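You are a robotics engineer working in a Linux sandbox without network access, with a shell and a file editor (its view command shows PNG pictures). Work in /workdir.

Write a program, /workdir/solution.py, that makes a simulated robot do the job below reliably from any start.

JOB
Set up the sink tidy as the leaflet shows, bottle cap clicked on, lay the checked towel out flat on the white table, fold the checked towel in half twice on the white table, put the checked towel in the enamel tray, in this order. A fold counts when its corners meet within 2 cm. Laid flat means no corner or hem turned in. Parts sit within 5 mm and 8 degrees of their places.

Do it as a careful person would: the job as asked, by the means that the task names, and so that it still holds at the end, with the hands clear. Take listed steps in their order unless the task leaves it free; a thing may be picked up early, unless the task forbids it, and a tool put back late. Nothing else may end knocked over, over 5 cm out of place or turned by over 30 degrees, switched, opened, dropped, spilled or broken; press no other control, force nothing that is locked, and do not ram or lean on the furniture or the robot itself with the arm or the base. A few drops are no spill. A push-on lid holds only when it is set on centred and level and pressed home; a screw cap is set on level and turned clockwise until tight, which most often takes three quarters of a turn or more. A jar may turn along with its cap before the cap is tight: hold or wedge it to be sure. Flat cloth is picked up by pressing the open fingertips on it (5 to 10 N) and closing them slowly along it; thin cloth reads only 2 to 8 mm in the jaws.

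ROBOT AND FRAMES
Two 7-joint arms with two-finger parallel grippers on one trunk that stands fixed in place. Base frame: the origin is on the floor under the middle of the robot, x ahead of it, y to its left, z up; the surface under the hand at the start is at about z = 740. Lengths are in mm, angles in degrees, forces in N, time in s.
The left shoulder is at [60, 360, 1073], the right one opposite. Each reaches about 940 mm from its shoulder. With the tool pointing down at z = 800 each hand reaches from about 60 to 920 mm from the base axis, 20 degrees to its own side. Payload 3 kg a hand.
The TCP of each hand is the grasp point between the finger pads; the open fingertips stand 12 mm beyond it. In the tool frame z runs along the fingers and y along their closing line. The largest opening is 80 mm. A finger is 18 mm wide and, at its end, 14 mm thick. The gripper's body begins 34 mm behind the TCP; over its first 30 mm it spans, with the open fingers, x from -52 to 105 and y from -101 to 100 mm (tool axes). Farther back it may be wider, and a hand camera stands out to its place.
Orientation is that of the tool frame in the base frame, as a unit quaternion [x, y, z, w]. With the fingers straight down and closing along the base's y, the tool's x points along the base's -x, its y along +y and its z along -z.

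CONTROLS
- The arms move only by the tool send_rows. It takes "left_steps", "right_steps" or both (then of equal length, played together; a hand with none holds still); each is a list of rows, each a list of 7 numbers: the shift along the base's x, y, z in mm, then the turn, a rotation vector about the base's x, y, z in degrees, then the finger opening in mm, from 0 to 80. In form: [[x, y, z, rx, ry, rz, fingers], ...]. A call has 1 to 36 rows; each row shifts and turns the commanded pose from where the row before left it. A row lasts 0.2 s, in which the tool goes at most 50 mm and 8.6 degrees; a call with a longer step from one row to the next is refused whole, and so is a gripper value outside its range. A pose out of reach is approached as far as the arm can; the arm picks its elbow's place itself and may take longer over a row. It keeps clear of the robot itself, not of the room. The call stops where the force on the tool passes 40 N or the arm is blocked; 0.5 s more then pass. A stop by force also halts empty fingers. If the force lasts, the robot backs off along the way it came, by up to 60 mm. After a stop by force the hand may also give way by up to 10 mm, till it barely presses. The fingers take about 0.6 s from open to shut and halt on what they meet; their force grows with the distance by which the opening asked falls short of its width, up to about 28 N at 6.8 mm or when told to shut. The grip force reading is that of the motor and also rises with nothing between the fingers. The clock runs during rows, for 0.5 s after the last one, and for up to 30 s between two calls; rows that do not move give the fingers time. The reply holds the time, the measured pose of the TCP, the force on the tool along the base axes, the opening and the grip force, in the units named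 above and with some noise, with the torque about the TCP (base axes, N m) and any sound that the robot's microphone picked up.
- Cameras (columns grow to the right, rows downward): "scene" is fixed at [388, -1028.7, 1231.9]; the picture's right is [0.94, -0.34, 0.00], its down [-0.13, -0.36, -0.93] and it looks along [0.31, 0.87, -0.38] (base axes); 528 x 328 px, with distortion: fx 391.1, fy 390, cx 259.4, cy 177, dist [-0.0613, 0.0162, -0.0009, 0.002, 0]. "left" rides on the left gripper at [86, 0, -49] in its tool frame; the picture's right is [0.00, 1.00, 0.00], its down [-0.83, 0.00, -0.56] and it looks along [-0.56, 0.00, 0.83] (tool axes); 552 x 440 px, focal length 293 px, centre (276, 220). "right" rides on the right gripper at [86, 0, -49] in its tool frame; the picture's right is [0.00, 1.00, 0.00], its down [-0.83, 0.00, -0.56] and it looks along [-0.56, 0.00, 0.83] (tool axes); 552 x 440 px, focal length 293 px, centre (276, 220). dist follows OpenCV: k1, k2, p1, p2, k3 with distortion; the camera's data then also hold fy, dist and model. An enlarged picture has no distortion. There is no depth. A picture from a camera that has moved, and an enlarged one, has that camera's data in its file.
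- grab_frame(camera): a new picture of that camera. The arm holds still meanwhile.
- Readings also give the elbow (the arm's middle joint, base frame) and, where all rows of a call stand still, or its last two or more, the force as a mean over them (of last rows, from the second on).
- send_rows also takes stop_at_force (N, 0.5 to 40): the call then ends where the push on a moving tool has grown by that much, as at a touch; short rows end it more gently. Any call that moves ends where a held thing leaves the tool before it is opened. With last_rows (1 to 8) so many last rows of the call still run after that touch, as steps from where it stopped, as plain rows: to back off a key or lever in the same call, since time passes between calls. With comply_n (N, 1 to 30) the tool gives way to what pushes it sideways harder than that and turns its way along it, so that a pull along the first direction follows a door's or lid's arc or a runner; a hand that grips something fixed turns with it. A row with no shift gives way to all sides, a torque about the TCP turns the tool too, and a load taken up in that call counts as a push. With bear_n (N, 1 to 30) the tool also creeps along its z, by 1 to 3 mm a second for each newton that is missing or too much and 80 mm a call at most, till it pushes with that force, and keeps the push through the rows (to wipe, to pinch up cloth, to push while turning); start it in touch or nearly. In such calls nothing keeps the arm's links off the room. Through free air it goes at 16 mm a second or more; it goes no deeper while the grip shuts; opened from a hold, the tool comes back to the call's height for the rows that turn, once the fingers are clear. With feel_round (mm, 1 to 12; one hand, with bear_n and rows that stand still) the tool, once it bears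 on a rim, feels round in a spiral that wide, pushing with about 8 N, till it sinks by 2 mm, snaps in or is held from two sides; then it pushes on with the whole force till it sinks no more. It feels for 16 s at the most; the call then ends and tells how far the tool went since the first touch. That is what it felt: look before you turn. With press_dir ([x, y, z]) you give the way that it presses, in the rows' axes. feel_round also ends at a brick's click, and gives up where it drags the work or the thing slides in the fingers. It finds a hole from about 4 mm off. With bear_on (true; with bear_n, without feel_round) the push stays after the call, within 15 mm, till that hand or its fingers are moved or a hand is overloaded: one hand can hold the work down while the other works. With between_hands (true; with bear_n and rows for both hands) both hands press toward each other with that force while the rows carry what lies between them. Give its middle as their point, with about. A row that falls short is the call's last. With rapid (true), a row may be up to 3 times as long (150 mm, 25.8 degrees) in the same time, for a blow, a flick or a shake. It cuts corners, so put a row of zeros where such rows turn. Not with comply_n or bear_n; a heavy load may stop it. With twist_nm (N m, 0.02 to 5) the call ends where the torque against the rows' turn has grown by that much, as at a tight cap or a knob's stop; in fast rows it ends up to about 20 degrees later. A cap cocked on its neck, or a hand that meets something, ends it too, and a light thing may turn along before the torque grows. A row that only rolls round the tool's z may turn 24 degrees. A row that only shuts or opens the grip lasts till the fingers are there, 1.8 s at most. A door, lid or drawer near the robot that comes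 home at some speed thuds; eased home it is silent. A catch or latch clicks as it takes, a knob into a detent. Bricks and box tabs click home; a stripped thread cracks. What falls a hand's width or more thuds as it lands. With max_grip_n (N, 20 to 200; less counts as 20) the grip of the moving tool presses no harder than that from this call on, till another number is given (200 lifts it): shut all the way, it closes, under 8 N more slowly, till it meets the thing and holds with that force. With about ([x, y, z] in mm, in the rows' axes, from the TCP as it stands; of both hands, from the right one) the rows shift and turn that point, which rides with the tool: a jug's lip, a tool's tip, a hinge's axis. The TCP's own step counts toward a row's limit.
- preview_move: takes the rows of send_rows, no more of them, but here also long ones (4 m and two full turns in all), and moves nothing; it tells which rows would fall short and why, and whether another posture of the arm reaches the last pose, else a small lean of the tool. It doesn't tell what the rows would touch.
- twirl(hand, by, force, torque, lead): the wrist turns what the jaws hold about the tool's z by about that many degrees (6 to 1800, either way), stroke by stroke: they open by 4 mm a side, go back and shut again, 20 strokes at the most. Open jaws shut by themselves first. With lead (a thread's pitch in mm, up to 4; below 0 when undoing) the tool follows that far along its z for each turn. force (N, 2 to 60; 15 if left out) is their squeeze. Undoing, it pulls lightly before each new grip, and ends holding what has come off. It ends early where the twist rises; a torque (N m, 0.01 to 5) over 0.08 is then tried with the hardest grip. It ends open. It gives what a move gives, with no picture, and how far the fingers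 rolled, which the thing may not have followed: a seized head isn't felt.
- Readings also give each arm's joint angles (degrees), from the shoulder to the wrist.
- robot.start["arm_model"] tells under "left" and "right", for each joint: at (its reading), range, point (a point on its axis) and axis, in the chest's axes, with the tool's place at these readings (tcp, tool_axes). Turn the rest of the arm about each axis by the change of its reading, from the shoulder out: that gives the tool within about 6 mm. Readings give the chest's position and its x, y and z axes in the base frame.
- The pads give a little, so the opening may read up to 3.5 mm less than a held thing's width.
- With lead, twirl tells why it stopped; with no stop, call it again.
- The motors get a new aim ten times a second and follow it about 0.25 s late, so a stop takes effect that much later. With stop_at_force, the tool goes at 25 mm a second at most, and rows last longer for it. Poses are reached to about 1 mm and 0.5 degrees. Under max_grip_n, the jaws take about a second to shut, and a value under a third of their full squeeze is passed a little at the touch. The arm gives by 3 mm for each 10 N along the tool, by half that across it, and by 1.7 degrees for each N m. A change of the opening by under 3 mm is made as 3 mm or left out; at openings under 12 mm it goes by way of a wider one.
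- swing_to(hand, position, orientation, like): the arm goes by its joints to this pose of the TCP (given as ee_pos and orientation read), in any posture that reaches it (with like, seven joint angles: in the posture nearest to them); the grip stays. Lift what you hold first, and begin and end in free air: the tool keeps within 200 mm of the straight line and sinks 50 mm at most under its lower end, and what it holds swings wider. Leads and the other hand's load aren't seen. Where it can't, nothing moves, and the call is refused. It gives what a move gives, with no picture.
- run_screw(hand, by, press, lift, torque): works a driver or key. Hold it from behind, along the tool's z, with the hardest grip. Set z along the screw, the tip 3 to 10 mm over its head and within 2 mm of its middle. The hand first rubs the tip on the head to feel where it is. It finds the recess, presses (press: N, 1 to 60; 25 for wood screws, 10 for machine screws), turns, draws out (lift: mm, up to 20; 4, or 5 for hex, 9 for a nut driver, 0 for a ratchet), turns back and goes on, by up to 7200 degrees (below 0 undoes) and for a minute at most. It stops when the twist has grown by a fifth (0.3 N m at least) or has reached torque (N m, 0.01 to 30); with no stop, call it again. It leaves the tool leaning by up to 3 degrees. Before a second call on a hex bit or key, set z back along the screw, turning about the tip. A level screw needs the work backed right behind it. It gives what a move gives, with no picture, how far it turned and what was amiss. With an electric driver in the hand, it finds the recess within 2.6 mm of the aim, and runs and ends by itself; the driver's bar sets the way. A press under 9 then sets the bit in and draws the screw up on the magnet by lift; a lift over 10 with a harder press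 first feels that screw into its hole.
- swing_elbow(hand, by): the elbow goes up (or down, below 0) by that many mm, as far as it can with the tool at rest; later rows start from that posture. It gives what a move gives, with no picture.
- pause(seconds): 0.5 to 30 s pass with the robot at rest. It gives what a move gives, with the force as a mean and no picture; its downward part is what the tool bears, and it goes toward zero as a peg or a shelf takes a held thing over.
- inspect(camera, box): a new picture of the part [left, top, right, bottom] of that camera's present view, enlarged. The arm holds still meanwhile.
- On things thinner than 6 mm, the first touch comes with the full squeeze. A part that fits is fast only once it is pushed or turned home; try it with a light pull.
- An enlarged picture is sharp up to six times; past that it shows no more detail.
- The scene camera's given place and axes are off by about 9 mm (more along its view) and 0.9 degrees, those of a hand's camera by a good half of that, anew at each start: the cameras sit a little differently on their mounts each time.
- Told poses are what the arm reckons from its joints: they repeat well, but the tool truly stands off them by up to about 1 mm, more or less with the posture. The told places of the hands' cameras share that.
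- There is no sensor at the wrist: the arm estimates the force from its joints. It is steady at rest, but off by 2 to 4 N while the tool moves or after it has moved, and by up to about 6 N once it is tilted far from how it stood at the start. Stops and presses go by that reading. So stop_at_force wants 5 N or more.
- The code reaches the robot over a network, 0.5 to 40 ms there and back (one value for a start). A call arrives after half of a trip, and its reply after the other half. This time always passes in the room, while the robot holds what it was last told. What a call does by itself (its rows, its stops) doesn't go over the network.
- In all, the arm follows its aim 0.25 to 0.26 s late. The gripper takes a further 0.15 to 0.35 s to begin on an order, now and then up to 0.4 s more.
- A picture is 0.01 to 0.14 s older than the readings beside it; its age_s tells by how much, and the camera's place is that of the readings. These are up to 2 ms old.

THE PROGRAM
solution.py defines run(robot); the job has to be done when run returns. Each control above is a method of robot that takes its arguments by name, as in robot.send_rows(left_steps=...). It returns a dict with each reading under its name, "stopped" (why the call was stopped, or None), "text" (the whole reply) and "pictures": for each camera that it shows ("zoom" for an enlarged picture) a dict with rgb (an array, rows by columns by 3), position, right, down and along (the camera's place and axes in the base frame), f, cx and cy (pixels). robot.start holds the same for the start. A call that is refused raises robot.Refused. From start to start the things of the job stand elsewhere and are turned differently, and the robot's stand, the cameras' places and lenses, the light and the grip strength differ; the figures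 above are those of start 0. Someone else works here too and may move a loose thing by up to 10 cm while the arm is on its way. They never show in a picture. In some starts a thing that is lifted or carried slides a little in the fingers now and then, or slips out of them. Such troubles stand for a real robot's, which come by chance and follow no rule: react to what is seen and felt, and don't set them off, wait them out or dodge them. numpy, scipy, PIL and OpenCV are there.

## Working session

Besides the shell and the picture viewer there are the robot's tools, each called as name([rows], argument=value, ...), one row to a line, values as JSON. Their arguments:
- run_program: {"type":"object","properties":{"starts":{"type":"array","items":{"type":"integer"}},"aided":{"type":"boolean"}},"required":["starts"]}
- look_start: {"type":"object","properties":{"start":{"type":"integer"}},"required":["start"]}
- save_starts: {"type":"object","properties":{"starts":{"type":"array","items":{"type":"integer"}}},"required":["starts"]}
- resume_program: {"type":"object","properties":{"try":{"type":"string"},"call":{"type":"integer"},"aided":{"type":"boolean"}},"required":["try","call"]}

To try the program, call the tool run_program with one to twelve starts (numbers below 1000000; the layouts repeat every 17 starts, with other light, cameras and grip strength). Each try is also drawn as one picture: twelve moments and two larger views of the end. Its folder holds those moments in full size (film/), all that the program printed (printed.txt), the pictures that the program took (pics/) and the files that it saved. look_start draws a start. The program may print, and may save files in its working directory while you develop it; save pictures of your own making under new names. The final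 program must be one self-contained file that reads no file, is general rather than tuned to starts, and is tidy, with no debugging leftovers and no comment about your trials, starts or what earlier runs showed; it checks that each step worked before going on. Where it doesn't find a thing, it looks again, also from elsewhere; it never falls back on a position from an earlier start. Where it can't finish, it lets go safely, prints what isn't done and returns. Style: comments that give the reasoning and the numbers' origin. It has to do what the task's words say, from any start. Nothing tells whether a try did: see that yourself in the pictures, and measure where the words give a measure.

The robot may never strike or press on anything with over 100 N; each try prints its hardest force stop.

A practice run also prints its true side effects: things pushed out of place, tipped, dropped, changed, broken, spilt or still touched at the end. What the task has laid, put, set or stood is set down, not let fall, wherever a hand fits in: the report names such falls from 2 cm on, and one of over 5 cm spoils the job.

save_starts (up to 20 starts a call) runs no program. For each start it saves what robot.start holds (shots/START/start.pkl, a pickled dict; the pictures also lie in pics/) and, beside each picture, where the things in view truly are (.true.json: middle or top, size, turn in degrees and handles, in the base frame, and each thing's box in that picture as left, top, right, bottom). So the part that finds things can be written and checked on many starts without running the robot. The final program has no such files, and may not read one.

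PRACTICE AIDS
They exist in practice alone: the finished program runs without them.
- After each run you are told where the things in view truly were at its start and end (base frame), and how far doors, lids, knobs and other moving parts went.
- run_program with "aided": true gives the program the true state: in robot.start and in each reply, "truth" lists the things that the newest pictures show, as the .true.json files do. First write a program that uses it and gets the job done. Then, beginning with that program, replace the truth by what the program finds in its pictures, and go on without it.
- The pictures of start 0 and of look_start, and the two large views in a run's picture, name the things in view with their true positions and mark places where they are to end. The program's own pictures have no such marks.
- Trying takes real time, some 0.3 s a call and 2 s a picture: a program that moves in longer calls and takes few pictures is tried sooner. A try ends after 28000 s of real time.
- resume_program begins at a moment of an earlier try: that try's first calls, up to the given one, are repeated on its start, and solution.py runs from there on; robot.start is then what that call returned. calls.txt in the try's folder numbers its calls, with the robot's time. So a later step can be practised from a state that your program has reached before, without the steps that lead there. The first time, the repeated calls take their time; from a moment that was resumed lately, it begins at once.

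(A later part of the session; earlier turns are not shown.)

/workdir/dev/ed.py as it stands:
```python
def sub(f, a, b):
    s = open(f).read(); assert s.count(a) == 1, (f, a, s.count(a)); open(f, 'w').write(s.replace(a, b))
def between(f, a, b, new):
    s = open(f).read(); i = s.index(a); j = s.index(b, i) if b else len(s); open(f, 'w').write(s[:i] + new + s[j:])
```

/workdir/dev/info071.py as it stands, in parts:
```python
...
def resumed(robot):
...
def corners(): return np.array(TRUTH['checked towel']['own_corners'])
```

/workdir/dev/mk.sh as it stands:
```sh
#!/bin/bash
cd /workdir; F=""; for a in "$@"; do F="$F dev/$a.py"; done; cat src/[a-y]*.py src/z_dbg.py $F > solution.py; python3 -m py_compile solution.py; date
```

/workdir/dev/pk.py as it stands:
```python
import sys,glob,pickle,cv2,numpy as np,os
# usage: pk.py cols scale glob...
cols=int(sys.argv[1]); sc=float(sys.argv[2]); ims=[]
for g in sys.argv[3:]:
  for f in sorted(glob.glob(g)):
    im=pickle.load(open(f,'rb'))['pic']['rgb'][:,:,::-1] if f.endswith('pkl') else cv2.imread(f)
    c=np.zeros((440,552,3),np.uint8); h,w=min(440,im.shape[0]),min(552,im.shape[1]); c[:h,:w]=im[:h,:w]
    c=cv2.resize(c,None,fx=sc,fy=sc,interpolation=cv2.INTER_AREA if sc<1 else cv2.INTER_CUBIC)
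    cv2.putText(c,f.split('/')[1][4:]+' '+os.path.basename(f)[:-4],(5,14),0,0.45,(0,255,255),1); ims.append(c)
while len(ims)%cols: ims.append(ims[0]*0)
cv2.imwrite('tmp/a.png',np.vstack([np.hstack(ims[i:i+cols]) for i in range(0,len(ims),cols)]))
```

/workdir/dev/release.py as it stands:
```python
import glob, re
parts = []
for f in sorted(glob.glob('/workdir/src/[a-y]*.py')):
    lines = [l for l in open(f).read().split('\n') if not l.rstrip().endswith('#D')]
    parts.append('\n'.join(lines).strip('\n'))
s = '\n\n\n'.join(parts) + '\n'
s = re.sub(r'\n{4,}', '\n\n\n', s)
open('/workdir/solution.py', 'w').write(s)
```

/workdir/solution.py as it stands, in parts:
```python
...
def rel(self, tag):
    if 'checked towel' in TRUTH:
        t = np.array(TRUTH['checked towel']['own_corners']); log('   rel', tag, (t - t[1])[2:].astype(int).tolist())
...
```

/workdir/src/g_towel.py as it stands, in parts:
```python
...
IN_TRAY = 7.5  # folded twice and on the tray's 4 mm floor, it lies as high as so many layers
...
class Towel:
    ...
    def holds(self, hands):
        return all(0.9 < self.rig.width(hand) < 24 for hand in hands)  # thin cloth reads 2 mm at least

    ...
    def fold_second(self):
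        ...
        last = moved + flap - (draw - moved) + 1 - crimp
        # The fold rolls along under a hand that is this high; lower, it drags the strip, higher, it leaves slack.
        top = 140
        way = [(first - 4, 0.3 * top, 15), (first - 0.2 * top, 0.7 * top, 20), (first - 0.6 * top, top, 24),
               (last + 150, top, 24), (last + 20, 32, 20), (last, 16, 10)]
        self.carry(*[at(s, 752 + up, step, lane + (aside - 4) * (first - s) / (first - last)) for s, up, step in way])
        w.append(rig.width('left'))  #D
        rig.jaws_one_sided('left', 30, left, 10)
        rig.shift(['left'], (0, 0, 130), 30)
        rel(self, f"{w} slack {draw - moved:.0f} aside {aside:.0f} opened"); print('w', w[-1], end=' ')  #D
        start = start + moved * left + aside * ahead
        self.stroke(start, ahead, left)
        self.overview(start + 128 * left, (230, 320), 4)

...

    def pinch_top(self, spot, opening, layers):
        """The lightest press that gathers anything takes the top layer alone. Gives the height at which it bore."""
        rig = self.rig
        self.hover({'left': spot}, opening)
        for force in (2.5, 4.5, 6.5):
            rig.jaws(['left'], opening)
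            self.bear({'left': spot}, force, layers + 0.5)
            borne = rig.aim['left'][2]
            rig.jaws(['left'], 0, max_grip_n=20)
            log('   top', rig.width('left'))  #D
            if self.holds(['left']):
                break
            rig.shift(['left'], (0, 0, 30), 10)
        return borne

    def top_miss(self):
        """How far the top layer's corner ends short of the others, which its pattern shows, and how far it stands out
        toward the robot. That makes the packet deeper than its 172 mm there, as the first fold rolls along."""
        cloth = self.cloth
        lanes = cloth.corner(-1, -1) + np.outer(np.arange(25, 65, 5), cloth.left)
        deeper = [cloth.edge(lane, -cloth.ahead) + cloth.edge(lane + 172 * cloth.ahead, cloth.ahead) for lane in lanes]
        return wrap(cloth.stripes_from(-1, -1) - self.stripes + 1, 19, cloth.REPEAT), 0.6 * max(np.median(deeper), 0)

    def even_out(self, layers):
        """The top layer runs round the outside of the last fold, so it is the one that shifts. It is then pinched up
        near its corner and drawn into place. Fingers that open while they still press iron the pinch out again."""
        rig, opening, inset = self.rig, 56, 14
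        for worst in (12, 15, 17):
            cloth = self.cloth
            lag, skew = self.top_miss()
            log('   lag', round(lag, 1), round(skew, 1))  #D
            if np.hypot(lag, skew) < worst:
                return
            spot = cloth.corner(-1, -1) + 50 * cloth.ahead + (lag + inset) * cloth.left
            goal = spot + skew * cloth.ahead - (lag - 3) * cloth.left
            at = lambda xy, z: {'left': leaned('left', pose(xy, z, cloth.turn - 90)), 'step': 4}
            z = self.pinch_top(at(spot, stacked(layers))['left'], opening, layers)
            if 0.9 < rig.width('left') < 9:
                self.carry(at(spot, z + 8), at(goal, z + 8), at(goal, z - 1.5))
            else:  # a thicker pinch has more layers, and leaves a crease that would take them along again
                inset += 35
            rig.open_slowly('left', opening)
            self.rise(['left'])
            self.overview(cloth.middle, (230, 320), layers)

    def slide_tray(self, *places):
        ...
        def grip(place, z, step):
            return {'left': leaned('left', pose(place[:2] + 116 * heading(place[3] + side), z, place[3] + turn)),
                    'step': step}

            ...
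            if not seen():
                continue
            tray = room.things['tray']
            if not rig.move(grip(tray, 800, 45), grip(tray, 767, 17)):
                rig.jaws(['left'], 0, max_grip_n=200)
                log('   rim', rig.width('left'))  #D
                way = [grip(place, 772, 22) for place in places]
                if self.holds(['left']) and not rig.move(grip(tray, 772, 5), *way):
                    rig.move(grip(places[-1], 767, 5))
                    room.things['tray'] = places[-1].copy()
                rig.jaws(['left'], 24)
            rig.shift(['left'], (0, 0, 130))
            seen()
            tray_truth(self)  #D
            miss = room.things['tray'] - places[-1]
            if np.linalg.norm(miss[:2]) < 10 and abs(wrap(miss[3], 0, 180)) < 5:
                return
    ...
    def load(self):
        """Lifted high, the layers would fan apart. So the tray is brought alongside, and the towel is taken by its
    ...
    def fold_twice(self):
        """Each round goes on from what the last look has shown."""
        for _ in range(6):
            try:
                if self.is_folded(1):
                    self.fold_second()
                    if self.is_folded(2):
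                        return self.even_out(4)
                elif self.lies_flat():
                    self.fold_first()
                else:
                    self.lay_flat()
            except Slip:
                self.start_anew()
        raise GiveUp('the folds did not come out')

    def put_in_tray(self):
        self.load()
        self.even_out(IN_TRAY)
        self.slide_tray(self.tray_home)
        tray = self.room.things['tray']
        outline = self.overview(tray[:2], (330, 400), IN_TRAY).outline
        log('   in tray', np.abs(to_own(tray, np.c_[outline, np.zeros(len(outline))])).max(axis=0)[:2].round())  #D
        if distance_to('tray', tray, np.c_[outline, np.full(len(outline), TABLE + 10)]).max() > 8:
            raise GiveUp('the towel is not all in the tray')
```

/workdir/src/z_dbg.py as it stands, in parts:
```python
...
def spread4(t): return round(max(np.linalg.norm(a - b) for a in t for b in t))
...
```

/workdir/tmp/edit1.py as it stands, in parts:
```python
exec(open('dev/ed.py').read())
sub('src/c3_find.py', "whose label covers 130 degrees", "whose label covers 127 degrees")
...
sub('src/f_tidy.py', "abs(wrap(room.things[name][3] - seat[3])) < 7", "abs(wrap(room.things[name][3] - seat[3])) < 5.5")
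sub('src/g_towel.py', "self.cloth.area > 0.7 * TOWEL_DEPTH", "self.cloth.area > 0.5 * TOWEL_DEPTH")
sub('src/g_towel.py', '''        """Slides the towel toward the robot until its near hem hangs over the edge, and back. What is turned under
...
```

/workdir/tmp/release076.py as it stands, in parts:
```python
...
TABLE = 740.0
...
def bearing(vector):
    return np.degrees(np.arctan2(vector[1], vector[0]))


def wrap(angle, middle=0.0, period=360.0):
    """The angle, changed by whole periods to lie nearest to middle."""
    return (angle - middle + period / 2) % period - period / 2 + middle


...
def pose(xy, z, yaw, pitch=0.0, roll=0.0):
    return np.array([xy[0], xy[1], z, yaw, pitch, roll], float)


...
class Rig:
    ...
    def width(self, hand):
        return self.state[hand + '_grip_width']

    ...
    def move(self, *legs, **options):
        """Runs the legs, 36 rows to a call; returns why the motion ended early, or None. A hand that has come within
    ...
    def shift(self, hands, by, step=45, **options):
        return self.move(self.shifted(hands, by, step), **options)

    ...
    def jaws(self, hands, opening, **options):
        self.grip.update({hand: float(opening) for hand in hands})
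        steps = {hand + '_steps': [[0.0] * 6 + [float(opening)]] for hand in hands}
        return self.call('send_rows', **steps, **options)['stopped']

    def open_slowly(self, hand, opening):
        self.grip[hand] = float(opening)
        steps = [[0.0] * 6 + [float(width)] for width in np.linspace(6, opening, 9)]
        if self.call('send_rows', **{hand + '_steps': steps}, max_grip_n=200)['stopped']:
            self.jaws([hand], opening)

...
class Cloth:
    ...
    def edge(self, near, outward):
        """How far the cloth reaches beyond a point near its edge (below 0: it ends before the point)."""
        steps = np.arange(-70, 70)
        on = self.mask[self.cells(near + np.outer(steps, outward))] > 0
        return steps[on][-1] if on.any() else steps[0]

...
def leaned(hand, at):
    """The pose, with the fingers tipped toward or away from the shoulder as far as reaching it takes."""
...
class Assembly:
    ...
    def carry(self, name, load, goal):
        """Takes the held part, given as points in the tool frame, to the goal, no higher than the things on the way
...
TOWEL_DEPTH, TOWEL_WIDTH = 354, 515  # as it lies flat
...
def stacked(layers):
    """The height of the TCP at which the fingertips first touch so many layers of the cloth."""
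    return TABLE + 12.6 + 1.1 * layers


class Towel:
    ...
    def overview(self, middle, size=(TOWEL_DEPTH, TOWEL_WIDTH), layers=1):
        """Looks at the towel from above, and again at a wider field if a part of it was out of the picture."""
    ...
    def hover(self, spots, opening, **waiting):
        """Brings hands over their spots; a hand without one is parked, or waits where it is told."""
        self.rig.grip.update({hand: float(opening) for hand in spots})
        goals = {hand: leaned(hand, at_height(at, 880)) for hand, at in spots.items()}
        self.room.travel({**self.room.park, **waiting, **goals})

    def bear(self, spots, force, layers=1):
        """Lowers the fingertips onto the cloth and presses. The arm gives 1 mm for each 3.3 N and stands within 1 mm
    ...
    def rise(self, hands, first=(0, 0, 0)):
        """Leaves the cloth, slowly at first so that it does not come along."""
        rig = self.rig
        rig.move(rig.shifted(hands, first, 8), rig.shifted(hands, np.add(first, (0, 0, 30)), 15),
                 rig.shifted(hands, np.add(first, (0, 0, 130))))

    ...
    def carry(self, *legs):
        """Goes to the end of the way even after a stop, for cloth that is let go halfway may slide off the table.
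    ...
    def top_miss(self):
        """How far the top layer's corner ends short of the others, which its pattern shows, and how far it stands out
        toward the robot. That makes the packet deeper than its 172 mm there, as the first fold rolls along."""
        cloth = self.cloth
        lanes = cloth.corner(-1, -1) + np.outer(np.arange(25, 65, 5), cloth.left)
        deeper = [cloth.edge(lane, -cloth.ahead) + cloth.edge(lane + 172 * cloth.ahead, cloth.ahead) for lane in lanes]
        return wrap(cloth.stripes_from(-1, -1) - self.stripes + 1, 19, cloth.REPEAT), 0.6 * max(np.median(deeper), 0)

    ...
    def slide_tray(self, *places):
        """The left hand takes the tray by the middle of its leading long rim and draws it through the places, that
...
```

View /workdir/tmp/a.png

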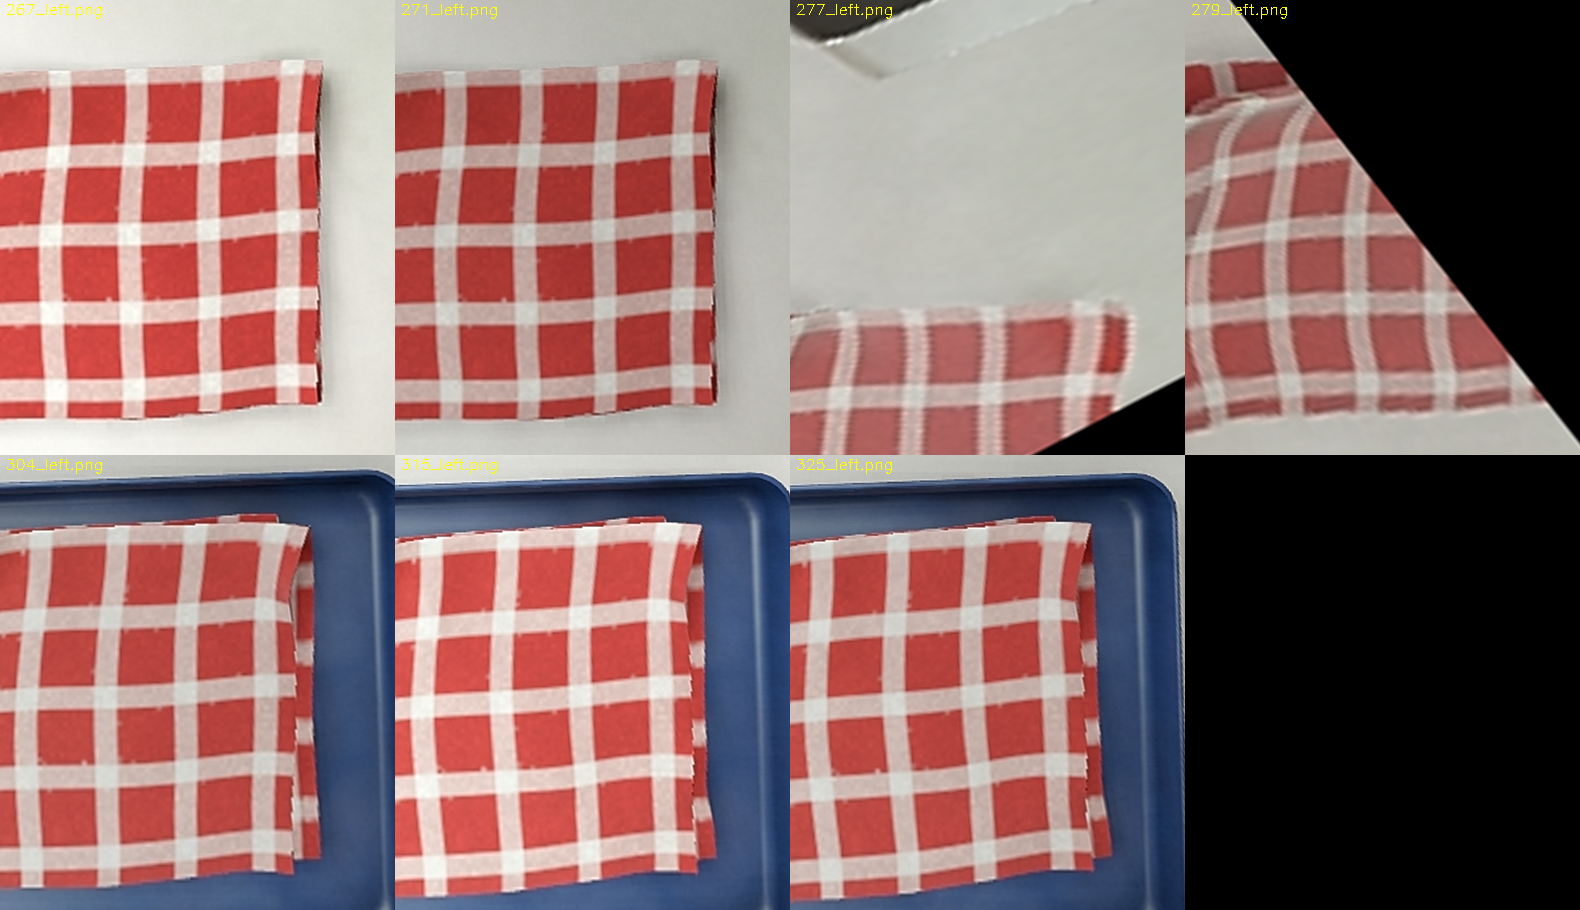

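```bash
cd /workdir && cat > dev/t77.py <<'EOF'
def fold_of(self):
    near = self.cloth.middle + TOWEL_WIDTH / 4 * self.cloth.left
    return near + self.cloth.edge(near, self.cloth.left) * self.cloth.left
def load_e(self, opening, force, tray=False, inset=11):
    rig, cloth = self.rig, self.cloth
    ahead, left = cloth.ahead, cloth.left
    hold = fold_of(self) - inset * left
    end = hold + 70 * left
    if tray:
        turn = wrap(bearing(ahead), self.tray_home[3], 180)
        self.slide_tray(*[np.r_[fold_of(self) + (gap + 158) * left, TABLE, turn, 0, 0] for gap in (90, 55)])
        end = self.room.things['tray'][:2] + (TOWEL_WIDTH / 4 - inset + 4) * left
    at = lambda xy, z, step: {'left': leaned('left', pose(xy, z, cloth.turn - 90)), 'step': step}
    spot = {'left': at(hold, stacked(0), 0)['left']}
    self.hover(spot, opening)
    self.bear(spot, force, 4)
    rig.jaws(['left'], 0, max_grip_n=20)
    w = [rig.width('left')]
    rig.move(at(hold + 5 * left, 790, 10), max_grip_n=200); w.append(rig.width('left'))
    self.carry(at(hold + 25 * left, 806, 10), at(end - 40 * left, 806, 16), at(end, 770, 10), at(end, stacked(7.5 if tray else 4), 4)); w.append(rig.width('left'))
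    rig.open_slowly('left', opening)
    self.rise(['left'])
    print('w', w, end=' ')
    self.overview(end - 117 * left, (230, 320), 7.5 if tray else 4)
def show(tag): c = corners(); print(tag, spread4(c), (c - c[1])[[0, 3, 2]].astype(int).tolist(), end='; ')
def run(robot):
    room, towel, s, stage = resumed(robot); rig = room.rig
    c = corners()
    towel.overview(c[1, :2] + [88, 128], (230, 320), 4); show('before')
    load_e(towel, 40, 12); show('table')
    load_e(towel, 30, 12, True); show('tray')
    print(towel.top_miss())
EOF
dev/mk.sh info071 t77
```

```text
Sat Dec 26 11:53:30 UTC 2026
```

resume_program(try="071_start107", call=228, aided=true)

```text
start 107: the program ran to its end; ended at 554 s after 53 calls; force stops 0; side effects: none; picture: runs/078_start107/film.png
truly, at the start (base frame, mm): sink tidy middle [578.0, -408.0, 756.0], turned -125.0 degrees; dish sponge middle [714.0, -125.0, 769.0], turned -77.0 degrees; brush cup middle [398.0, -261.0, 773.0], turned -160.0 degrees; pot brush middle [499.0, -164.0, 790.0], turned -48.0 degrees; soap bottle middle [594.0, -224.0, 797.0], turned 150.0 degrees; bottle cap middle [346.0, -396.0, 753.0], turned 93.0 degrees; checked towel middle [568.0, 117.0, 753.0], its own corners [[387.0, 52.0, 741.0], [702.0, -34.0, 741.0], [747.0, 177.0, 747.0], [433.0, 268.0, 741.0]], 39% lying open; white table top [675.0, 70.0, 740.0], turned 90.0 degrees; towel tray top [567.0, 452.0, 744.0], turned -97.0 degrees; enamel tray middle [567.0, 452.0, 754.0], turned -97.0 degrees; sink tidy leaflet middle [869.0, -265.0, 873.0], turned -87.0 degrees
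truly, at the end (base frame, mm): sink tidy middle [578.0, -408.0, 756.0], turned -125.0 degrees; dish sponge middle [608.0, -431.0, 775.0], turned -125.0 degrees; brush cup middle [588.0, -367.0, 779.0], turned 155.0 degrees; pot brush middle [587.0, -367.0, 800.0], turned -54.0 degrees; soap bottle middle [543.0, -431.0, 803.0], turned -125.0 degrees; bottle cap middle [543.0, -431.0, 860.0], turned 87.0 degrees; checked towel middle [461.0, 48.0, 744.0], its own corners [[396.0, -89.0, 743.0], [394.0, -86.0, 741.0], [391.0, -72.0, 753.0], [398.0, -92.0, 746.0]], 26% lying open; white table top [675.0, 70.0, 740.0], turned 90.0 degrees; towel tray top [412.0, 385.0, 744.0], turned -171.0 degrees; enamel tray middle [412.0, 385.0, 754.0], turned -171.0 degrees
before 13 [[2, -3, 1], [2, -9, 4], [3, -3, 12]]; w [3.1, 1.4, 1.4] table 23 [[3, -3, 2], [4, -6, 5], [-2, 15, 12]]; w [0.0, 0.0, 0.0] tray 22 [[2, -3, 2], [4, -6, 5], [-3, 14, 12]]; (np.float64(20.40652466489429), 0.0)
```

```bash
cd /workdir; python3 dev/pk.py 4 0.62 $(ls runs/078_start107/pics/*_left.png | tail -8)
```

```text
(no output)
```

View /workdir/tmp/a.png

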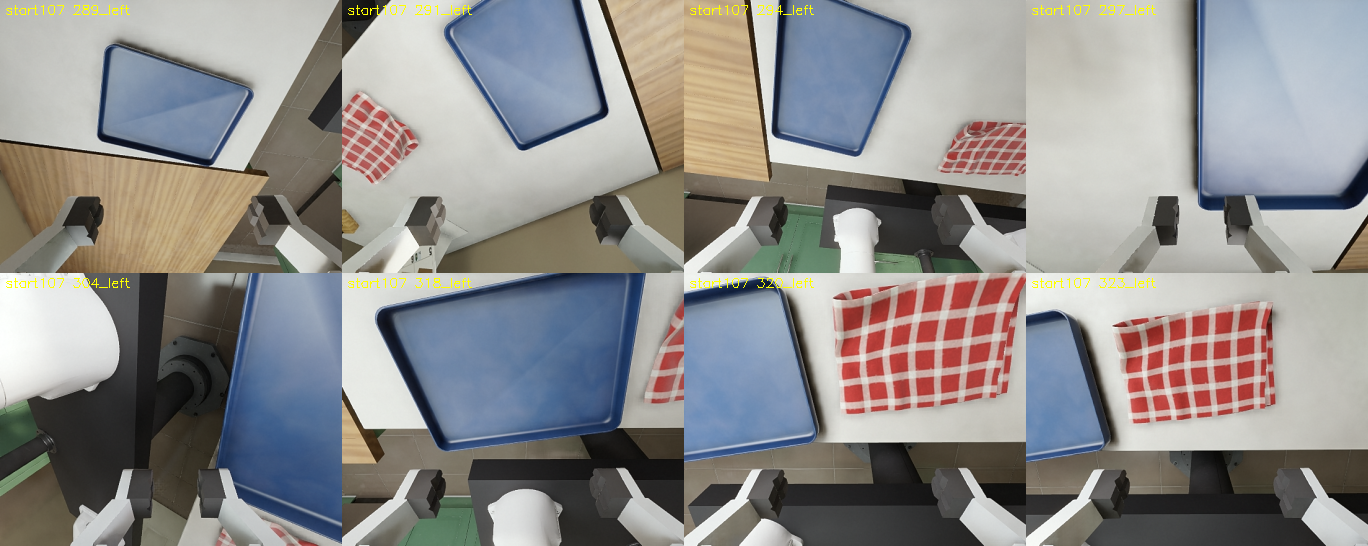

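```bash
cd /workdir && grep -l "tube" runs/*/printed.txt runs/*/*.txt runs/*/*.log 2>/dev/null | sort -u | wc -l; for f in $(grep -l "tube" runs/*/* 2>/dev/null | grep -v solution.py | sort -u); do echo -n "${f:5:12} "; grep -E "tube|dragged|  lag|   top " $f | sed 's/^ *[0-9.]* *//; s/  */ /g' | tr '\n' ';' | cut -c1-200; echo; done | tail -60
```

```text
153

055_start74/ tube 16 7.8;dragged 2.2;

055_start75/ tube 16 9.0;dragged 2.0;

055_start76/ tube 16 7.8;tube 22 5.4;dragged 2.0;

065_start77/ lag 5.5;tube 16 2.0;dragged 2.0;lag 12.3;

065_start78/ lag 6.1;tube 16 8.1;dragged 1.9;lag 17.4;top 2.6;lag 3.2;

065_start79/ lag 2.2;tube 16 6.5;dragged 2.3;lag 15.1;top 8.0;lag 8.7;

065_start80/ lag 32.3;top 2.8;lag 4.9;tube 16 6.1;dragged 2.0;lag 17.7;top 2.6;lag 8.5;

065_start81/ lag 13.6;top 2.5;lag 2.5;tube 16 3.8;dragged 3.6;lag 16.9;top 2.3;lag 5.5;

065_start82/ lag 5.5;tube 16 7.3;dragged 2.2;lag 16.8;top 2.5;lag 9.1;

065_start83/ 
065_start83/ lag 19.9;top 2.6;lag 3.5;tube 16 2.3;dragged 2.2;lag 22.0;top 2.9;lag 4.8;

065_start84/ lag 6.0;tube 16 7.3;dragged 2.2;lag 26.4;top 13.5;lag 21.2;top 11.6;

065_start85/ lag 7.0;tube 16 6.6;dragged 2.2;lag 10.6;

065_start86/ lag 6.5;tube 16 6.6;dragged 2.2;lag 16.6;top 2.7;lag 5.7;

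065_start87/ lag 5.1;tube 16 4.7;dragged 2.2;lag 4.0;

065_start88/ lag 6.5;tube 16 0.0;tube 18 4.3;tube 21 8.5;dragged 2.9;lag 26.3;top 2.9;lag 13.7;

070_start100 lag 6.2;tube 16 8.6;dragged 2.2;lag 24.4;top 2.6;lag 6.3;

070_start89/ lag 1.9;tube 16 6.6;dragged 5.9;lag 2.9;

070_start90/ 
070_start90/ lag 7.0;tube 16 9.5;dragged 2.2;lag 19.2;top 4.6;lag 15.3;

070_start91/ lag 5.7;tube 16 8.5;dragged 3.1;lag 20.1;top 2.5;lag 3.7;

070_start92/ lag 6.6;tube 16 7.8;tube 18 6.5;dragged 2.1;lag 12.6;

070_start93/ lag 4.0;tube 16 8.6;dragged 4.0;lag 8.4;

070_start94/ lag 18.2;top 2.4;lag 2.7;tube 16 7.2;dragged 3.0;lag 2.2;

070_start95/ lag 13.0;tube 16 4.6;dragged 2.2;lag 23.7;top 2.4;lag 2.9;

070_start96/ 
070_start96/ lag 7.0;tube 16 9.9;dragged 2.9;lag 16.9;top 2.6;lag 2.2;

070_start97/ lag 13.3;top 2.6;lag 1.0;tube 16 8.0;dragged 2.8;lag 15.5;top 2.6;lag 4.0;

070_start98/ lag 5.6;tube 16 6.4;dragged 2.3;lag 15.6;top 2.6;lag 4.4;

072_start107 tube 16 8.1;dragged 3.1;lag 16.9 3.6;top 2.5;lag 3.6 0.0;

077_start107 tube 16 7.8;dragged 2.8;
grep: runs/014_start9/001_survey.pkl: binary file matches
grep: runs/015_start9/001_survey.pkl: binary file matches
grep: runs/015_start9/004_corner.pkl: binary file matches
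grep: runs/030_start9/012_opened.pkl: binary file matches
grep: runs/043_start7/007_laid.pkl: binary file matches
grep: runs/047_start15/017_fold1.pkl: binary file matches
grep: runs/051_start23/003_survey.pkl: binary file matches
grep: runs/052_start34/011_tidy_orbit.pkl: binary file matches
grep: runs/054_start57/058_read_label.pkl: binary file matches
grep: runs/065_start83/006_survey.pkl: binary file matches
grep: runs/070_start90/033_put_bottle.pkl: binary file matches
grep: runs/070_start96/009_calibrate_tidy.pkl: binary file matches
```

```bash
cd /workdir && for r in runs/05[6-9]* runs/06[0-4]* runs/06[6-9]*; do echo -n "${r:5} "; head -c 420 $r/printed.txt | tr '\n' ' '; echo; done | cut -c1-440 | head -60; cat dev/ld.py | head -50
```

```text
056_start75 75 (7, 40, 9) [2.0, 1.7, 1.7] before 8 after 28 shift [[1, -1, 0], [-4, 23, -1], [5, 2, 2]] 
057_start75 75 (9, 24, 10, 7) [8.1, 2.0, 2.2] before 8 after 17 shift [[0, -2, 0], [-4, 10, -1], [1, -3, 1]] 
058_start75 75 [0.0, 0.0, 0.0] before 8 after 8 shift [[0, 0, 0], [0, 1, 0], [0, 0, 0]] wipe 50 60 -1.0 25 z 762.0 [[0, 0, 0], [0, 0, 0], [0, 0, 0], [0, 0, 0]] 8 wipe 50 60 1.5 8 z 757.8 [[0, 0, 0], [0, 0, 0], [0, 0, 0], [0, 0, 0]] 8 wipe 40 60 6 8 z 756.5 [[0, -7, 0], [0, -7, 0], [0, -7, 0], [1, -7, 0]] 8 
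059_start75 75 (34, 44, 2, 16, 12, 7) [6.2, 3.4, 3.4] before 8 after 17 shift [[-1, 2, 1], [2, 13, 0], [4, 6, 2]] 
060_start75 75 [0.0, 0.0, 0.0] before 8 after 7 shift [[0, 0, 0], [-1, 1, 0], [0, 0, 0]] tug [0.0, 0.0, 0.0] 757.1848484848485 before 7 [[3, -3, 1], [4, 2, 6], [1, -2, 5]] after 7 [[3, -3, 1], [4, 2, 6], [1, -2, 5]] tug [0.0, 0.0, 0.0] 756.0848484848485 before 7 [[3, -3, 1], [4, 2, 6], [1, -2, 5]] after 10 [[2, -3, 1], [7, 1, 7], [1, -2, 6]] 
061_start75 75 (16, 30, 48) [7.3, 3.4, 3.4] before 8 after 18 shift [[1, 3, 0], [-1, 16, -1], [5, 6, 2]] 
062_start75 75 [7.0, 2.2, 2.2] before 8 after 17 shift [[-1, 0, 0], [-2, 12, 0], [2, 2, 1]] tug [2.5, 2.5, 2.5] 759.6878787878788 before 17 [[2, -3, 1], [3, 13, 6], [3, 0, 6]] after 21 [[1, -2, 1], [20, -3, 5], [3, 1, 7]] tug [14.3, 13.7, 13.7] 758.778787878788 before 21 [[1, -2, 1], [20, -3, 5], [3, 1, 7]] after 26 [[0, -3, 1], [25, -6, 5], [2, 1, 8]] 
063_start75 75 [8.1, 2.5, 2.5] before 8 after 16 shift [[-1, 3, 1], [-5, 14, 0], [-1, 8, 1]] nudge (3, 25, 40, 2.5, 2, 8) [np.float64(1.6), np.float64(1.9), np.float64(3.7)] 759.3 before 16 [[2, 0, 2], [0, 15, 6], [0, 6, 6]] after 16 [[2, 0, 2], [0, 15, 6], [0, 6, 6]] nudge (3, 25, 40, 5.5, 2, 8) [np.float64(0.7), np.float64(0.7), np.float64(1.9), np.float64(6.3)] 758.3 before 16 [[2, 0, 2], [0, 15, 6], [0, 6, 6]] after 15 [[3, 
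064_start75 75 [8.1, 2.5, 2.5] before 8 after 25 shift [[-1, 1, 0], [-6, 21, -1], [3, 3, 4]] tug [2.5, 2.5, 2.5] 759.6878787878788 before 25 [[2, -2, 1], [-1, 22, 5], [4, 1, 9]] after 16 [[3, -2, 1], [-10, 7, 0], [4, 1, 5]] tug [2.5, 2.5, 2.5] 759.6878787878788 before 16 [[3, -2, 1], [-10, 7, 0], [4, 1, 5]] after 16 [[4, -2, 1], [-9, 7, 0], [4, 1, 4]] tug [2.5, 2.5, 2.5] 757.9818181818182 before 16 [[4, -2, 1], [-9, 7, 0], [4, 1
066_start75 borne [[0, 0, 0], [0, 1, 2], [0, 1, 2]]; shut [[0, 0, 0], [0, 1, 2], [0, 1, 3]]; lifted [[0, 0, 0], [0, 1, 3], [0, 1, 3]]; free [[0, 0, 0], [-1, 5, 1], [0, 0, 2]]; dragged [[-1, 1, 0], [-2, 21, -1], [4, 7, 2]]; end [[0, 1, 0], [-1, 21, -1], [4, 7, 2]]; [6.4, 2.0, 2.0] 24 
067_start75 shut [[-1, 0, 0], [0, 1, 0], [0, 0, 0]]; shut [[-1, 0, 0], [0, 1, 0], [0, 0, 0]]; shut [[-1, -1, 0], [0, 1, 0], [0, 0, 0]]; shut [[-1, -1, 0], [-1, 1, 0], [0, 0, 0]]; end [[-1, 0, 0], [-1, 1, 0], [0, 0, 1]]; [7, 0.0, 0.0, 10, 0.0, 0.0, 13, 0.0, 0.0, 16, 0.0, 0.0, 0.0] 7 
068_start75 shut [[0, 0, 0], [0, 0, 0], [0, 0, 0]]; end [[-1, 1, 0], [0, 5, 0], [1, 1, 1]]; [21, 7.8, 7.3, 7.3] 10 
069_start75 (26, 9, 2) [3.1, 3.1]  [0, 1, 1]; open [0, 1, 1]; (21, 9, 2) [3.1, 3.1]  [0, 1, 1]; open [0, 1, 1]; (31, 9, 2) [6.7, 3.6]  [1, 1, 1]; open [0, 1, 1]; (26, 9, 4) [8.1, 3.4]  [0, 1, 1]; open [0, 1, 1]; (21, 9, 4) [3.6, 3.1]  [0, 1, 2]; open [0, 1, 1]; (26, 9, 2) [7.8, 3.1]  [0, 1, 1]; free [-1, 2, -1]; end [1, 14, 5]; [7.8, 3.1, 3.1] 18 
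# resume harness for loading
def resumed(robot):
    room = Room(robot); rig = room.rig; t = rig.state['time_s']
    s, stage = min(((s, k) for s in INFO for k in range(4)), key=lambda p: abs(INFO[p[0]]['joints'][p[1]] - t))
    info = INFO[s]; TRUTH.update(info['truth']); truth(rig)
    room.things = {k: v.copy() for k, v in W.items()}; room.front = TRUTH['white table']['top'][0] - 365
    room.mount = {h: np.array(info[h]) for h in HANDS}
    return room, Towel(room), s, stage
def corners(): return np.array(TRUTH['checked towel']['own_corners'])
def cross_load(self, inset, opening, force):
    rig = self.rig; start, ahead, left = self.packet; tray = self.room.things['tray']
    length = 250 + self.cloth.edge(start + 250 * left, left)
    at = lambda xy, z, step: {'left': leaned('left', pose(xy, z, bearing(left) - 180)), 'step': step}
    hold = self.cloth.spot_along(start + length * left, left, opening, inset)
    spot = {'left': at(hold, stacked(0), 0)['left']}
    self.hover(spot, opening); self.bear(spot, force, 4)
    rig.jaws(['left'], 0, max_grip_n=20); w = [rig.width('left')]; T(self, 'shut')
    rig.move(at(hold + 5 * left, 790, 10), max_grip_n=200); w.append(rig.width('left')); T(self, 'lifted')
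    end = tray[:2] + (length / 2 - inset + 12) * left
    self.carry(at(hold + 25 * left, 806, 10), at(end - 60 * left, 806, 16), at(end, 776, 10)); w.append(rig.width('left'))
    rig.jaws(['left'], 30)
    self.rise(['left'], (*(12 * left), 4))
    self.overview(tray[:2], (270, 360), 5)
    return w
def run(robot):
    room, towel, s, stage = resumed(robot); rig = room.rig
    T(towel, 'before'); 
    c = corners(); b = c - c[1]
    towel.overview(c[1, :2] + [88, 128], (230, 320), 4); c = corners(); b = c - c[1]; cl = towel.cloth
    towel.packet = (cl.corner(-1, -1) + 84 * cl.ahead, cl.ahead, cl.left)
    w = cross_load(towel, *V)
    c = corners(); a = c - c[1]
    print(s, V, w, 'before', spread4(b), 'after', spread4(a), 'shift', (a - b)[[0, 2, 3]].astype(int).tolist())
V = (7, 40, 9)
def line_load(self, inner, opening, force, roll, lane=0, layers=2):
    rig = self.rig; start, ahead, left = self.packet; tray = self.room.things['tray']
    start = start + lane * ahead
    length = 250 + self.cloth.edge(start + 250 * left, left)
    at = lambda xy, z, step: {'left': leaned('left', pose(xy, z, bearing(ahead))), 'step': step}
    hold = start + (length - inner) * left
    spot = {'left': at(hold + opening / 2 * left, stacked(0), 0)['left'] - np.r_[np.zeros(5), roll]}
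    self.hover(spot, opening); self.bear(spot, force, layers)
    rig.jaws_one_sided('left', 0, -left, 6); w = [rig.width('left')]; T(self, 'shut')
    rig.move(at(hold + 5 * left, 790, 10)); w.append(rig.width('left')); T(self, 'lifted')
    end = tray[:2] + lane * ahead + (length / 2 - inner + 10) * left
    self.carry(at(hold + 25 * left, 806, 10))
    self.carry(at(end - 60 * left, 806, 16), at(end, 776, 10)); w.append(rig.width('left'))
    rig.jaws(['left'], 30)
    self.rise(['left'], (*(12 * left), 4))
    self.overview(tray[:2], (270, 360), 5)
```

```bash
cd /workdir && cat > tmp/edit2.py <<'EOF'
exec(open('dev/ed.py').read())
between('src/g_towel.py', "    def pinch_top(self, spot, opening, layers):", "    def top_miss(self):", '''    def pinch_top(self, spot, layers):
        """The narrowest and lightest pinch that gathers anything takes the top layer alone, and one that gathers
        nothing does no harm. Gives its opening and the height at which it bore."""
        rig = self.rig
        self.hover({'left': spot}, 44)
        for opening, force in ((44, 2.5), (50, 2.5), (56, 2.5), (56, 4.5), (56, 6.5)):
            rig.jaws(['left'], opening)
            self.bear({'left': spot}, force, layers + 0.5)
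            borne = rig.aim['left'][2]
            rig.jaws(['left'], 0, max_grip_n=20)
            print('top', opening, force, round(borne, 1), rig.width('left'), end='; ')  #D
            if self.holds(['left']):
                break
            rig.shift(['left'], (0, 0, 30), 10)
        return opening, borne

''')
sub('src/g_towel.py', "    def even_out(self, layers):", "    def even_out(self, layers, allowed):")
sub('src/g_towel.py', """near its corner and drawn into place. Fingers that open while they still press iron the pinch out again.\"\"\"
        rig, opening, inset = self.rig, 56, 14
        for worst in (12, 15, 17):""", """near its corner and drawn into place. Fingers that open while they still press iron the pinch out again. Each
        pinch may crease the layers below, so a miss that is well within the 20 mm is left as it is.\"\"\"
        rig, inset = self.rig, 14
        for worst in (allowed, 16, 17):""")
sub('src/g_towel.py', "z = self.pinch_top(at(spot, stacked(layers))['left'], opening, layers)", "opening, z = self.pinch_top(at(spot, stacked(layers))['left'], layers)")
sub('src/g_towel.py', "return self.even_out(4)", "return self.even_out(4, 16)")
sub('src/g_towel.py', "self.even_out(IN_TRAY)", "self.even_out(IN_TRAY, 14)")
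EOF
python3 tmp/edit2.py && cat > dev/t78.py <<'EOF'
def show(tag): c = corners(); print(tag, spread4(c), (c - c[1])[[0, 3, 2]].astype(int).tolist(), end='; ')
def run(robot):
    room, towel, s, stage = resumed(robot); rig = room.rig
    c = corners()
    towel.overview(c[1, :2] + [88, 128], (230, 320), 4); show('before')
    towel.load(); show('load'); towel.even_out(IN_TRAY, 10); show('even')
    print(towel.top_miss())
EOF
dev/mk.sh info071 t78
```

```text
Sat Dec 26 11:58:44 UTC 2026
```

resume_program(try="071_start107", call=228, aided=true)

```text
start 107: the program ran to its end; ended at 557 s after 46 calls; force stops 1, the hardest at 40 N; side effects: none; picture: runs/079_start107/film.png
truly, at the start (base frame, mm): sink tidy middle [578.0, -408.0, 756.0], turned -125.0 degrees; dish sponge middle [714.0, -125.0, 769.0], turned -77.0 degrees; brush cup middle [398.0, -261.0, 773.0], turned -160.0 degrees; pot brush middle [499.0, -164.0, 790.0], turned -48.0 degrees; soap bottle middle [594.0, -224.0, 797.0], turned 150.0 degrees; bottle cap middle [346.0, -396.0, 753.0], turned 93.0 degrees; checked towel middle [568.0, 117.0, 753.0], its own corners [[387.0, 52.0, 741.0], [702.0, -34.0, 741.0], [747.0, 177.0, 747.0], [433.0, 268.0, 741.0]], 39% lying open; white table top [675.0, 70.0, 740.0], turned 90.0 degrees; towel tray top [567.0, 452.0, 744.0], turned -97.0 degrees; enamel tray middle [567.0, 452.0, 754.0], turned -97.0 degrees; sink tidy leaflet middle [869.0, -265.0, 873.0], turned -87.0 degrees
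truly, at the end (base frame, mm): sink tidy middle [578.0, -408.0, 756.0], turned -125.0 degrees; dish sponge middle [608.0, -431.0, 775.0], turned -125.0 degrees; brush cup middle [588.0, -367.0, 779.0], turned 155.0 degrees; pot brush middle [587.0, -367.0, 800.0], turned -54.0 degrees; soap bottle middle [543.0, -431.0, 803.0], turned -125.0 degrees; bottle cap middle [543.0, -431.0, 860.0], turned 87.0 degrees; checked towel middle [444.0, 324.0, 748.0], its own corners [[361.0, 199.0, 747.0], [359.0, 202.0, 745.0], [365.0, 200.0, 753.0], [360.0, 199.0, 749.0]], 26% lying open; white table top [675.0, 70.0, 740.0], turned 90.0 degrees; towel tray top [445.0, 312.0, 744.0], turned -176.0 degrees; enamel tray middle [445.0, 312.0, 754.0], turned -176.0 degrees
before 13 [[2, -3, 1], [2, -9, 4], [3, -3, 12]]; load 18 [[2, -3], [-2, 12], [1, -2]]; load 18 [[2, -3, 2], [1, -2, 5], [-2, 12, 12]]; top 44 2.5 761.2 2.5; _out 10 [[2, -3], [6, -2], [1, -3]]; even 10 [[2, -3, 2], [1, -3, 4], [6, -2, 8]]; (np.float64(4.137581923897979), 0.0)
```

```bash
cd /workdir && ls runs/079_start107; grep -a -B3 -A3 "STOP" runs/079_start107/log* | cut -c1-260; grep -n "def leaned" -A22 src/*.py | cut -c1-170; grep -n "def in_reach" -A10 src/*.py
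```

```text
001_run.pkl
002_seen.pkl
003_find_tray.pkl
004_find_tray.pkl
005_find_tray.pkl
006_seen.pkl
007_seen.pkl
008_load.pkl
009_even_out.pkl
calls.txt
film
film.png
log.txt
pics
printed.txt
solution.py
   err tray [-0.1, -0.5, -0.2]
   confirm tray [1.1, 1.1, 0.1] 1.0 0.19
   rim 2.8
   STOP stopped in row 2 (left hand): the force on the tool passed its limit at 40 N (the readings [[331.0, 297.0, 768.0, -87.0, 6.0, -17.0]]
   confirm tray [-2.9, 5.9, 0.7] 0.79 0.31
   tray [445.0, 307.0, 740.0, -176.0, 0.0, 0.0] [444.0, 306.0, 740.0, -177.0, 0.0, 0.0]
   bear 8 [[4.3], [5.7], [8.0]] [750.8]
src/d_plan.py:41:def leaned(hand, at):
src/d_plan.py-42-    """The pose, with the fingers tipped toward or away from the shoulder as far as reaching it takes."""
src/d_plan.py-43-    turn = heading(bearing(at[:2] - SHOULDER[hand]) - at[3])
src/d_plan.py-44-    for lean in sorted(range(-40, 41, 4), key=abs):
src/d_plan.py-45-        tipped = at + np.r_[0, 0, 0, 0, -lean * turn[0], lean * turn[1]]
src/d_plan.py-46-        if in_reach(hand, tipped):
src/d_plan.py-47-            return tipped
src/d_plan.py-48-    return at
src/d_plan.py-49-
src/d_plan.py-50-
src/d_plan.py-51-def viewpoint(hand, target, distance, yaw, pitches, things):
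src/d_plan.py-52-    """A pose whose camera has the target in the middle of the part of its picture that is above the fingers."""
src/d_plan.py-53-    sight = CAMERA_AT + distance * CAMERA_AXES @ unit(np.array([0, -0.22, 1]))
src/d_plan.py-54-    for pitch in pitches:
src/d_plan.py-55-        at = pose((0, 0), 0, yaw, pitch)
src/d_plan.py-56-        at[:3] = target - attitude(at).apply(sight)
src/d_plan.py-57-        if in_reach(hand, at, 20) and clearance(at, hand_points(80), things)[0] > 18:
src/d_plan.py-58-            return at
src/d_plan.py-59-    return None
src/d_plan.py-60-
src/d_plan.py-61-
src/d_plan.py-62-def overlook(hand, corners, yaw):
src/d_plan.py-63-    """The pose in reach whose camera is nearest to the corners and has them all in its picture, above the fingers."""
src/d_plan.py:31:def in_reach(hand, at, spare=0):
src/d_plan.py-32-    """The elbow must be neither stretched (at 720 mm) nor folded up, and the last joint off its stops (at 164)."""
src/d_plan.py-33-    return 270 < np.linalg.norm(wrist_of(hand, at)) < 698 - spare and abs(at[3] - middle_yaw(hand, at)) < 160
src/d_plan.py-34-
src/d_plan.py-35-
src/d_plan.py-36-def may_tip(hand, at):
src/d_plan.py-37-    """Whether a strongly pitched hand reaches. With the wrist far outward the forearm would dip to the table."""
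src/d_plan.py-38-    return in_reach(hand, at, 20) and at[4] * np.cos(np.radians(at[3] - bearing(at[:2] - SHOULDER[hand]))) < 42
src/d_plan.py-39-
src/d_plan.py-40-
src/d_plan.py-41-def leaned(hand, at):
```

```bash
cd /workdir && cat > tmp/edit3.py <<'EOF'
exec(open('dev/ed.py').read())
sub('src/g_towel.py', "        rig.shift(['left'], (0, 0, 130), 30)\n        rel(", "        rig.shift(['left'], (0, 0, 25), 13)\n        rig.jaws(['left'], 70)  # a wad that clings between the fingers is not to be carried off\n        rig.shift(['left'], (0, 0, 105))\n        rel(")
sub('src/g_towel.py', "rig.move(grip(places[-1], 767, 5))", "rig.move(grip(places[-1], 768, 1), stop_at_force=6)")
EOF
python3 tmp/edit3.py && python3 dev/release.py && python3 dev/undef.py && python3 -c "import solution" && grep -c "print(" solution.py
```

```text
undefined set()
unused ['run', '__init__', '__init__', '__init__', '__init__', '__init__', '__init__'] []
unread attrs set()
self attrs unknown {'ORIGIN', 'REPEAT', 'SHAPE'}
long lines []
1
```

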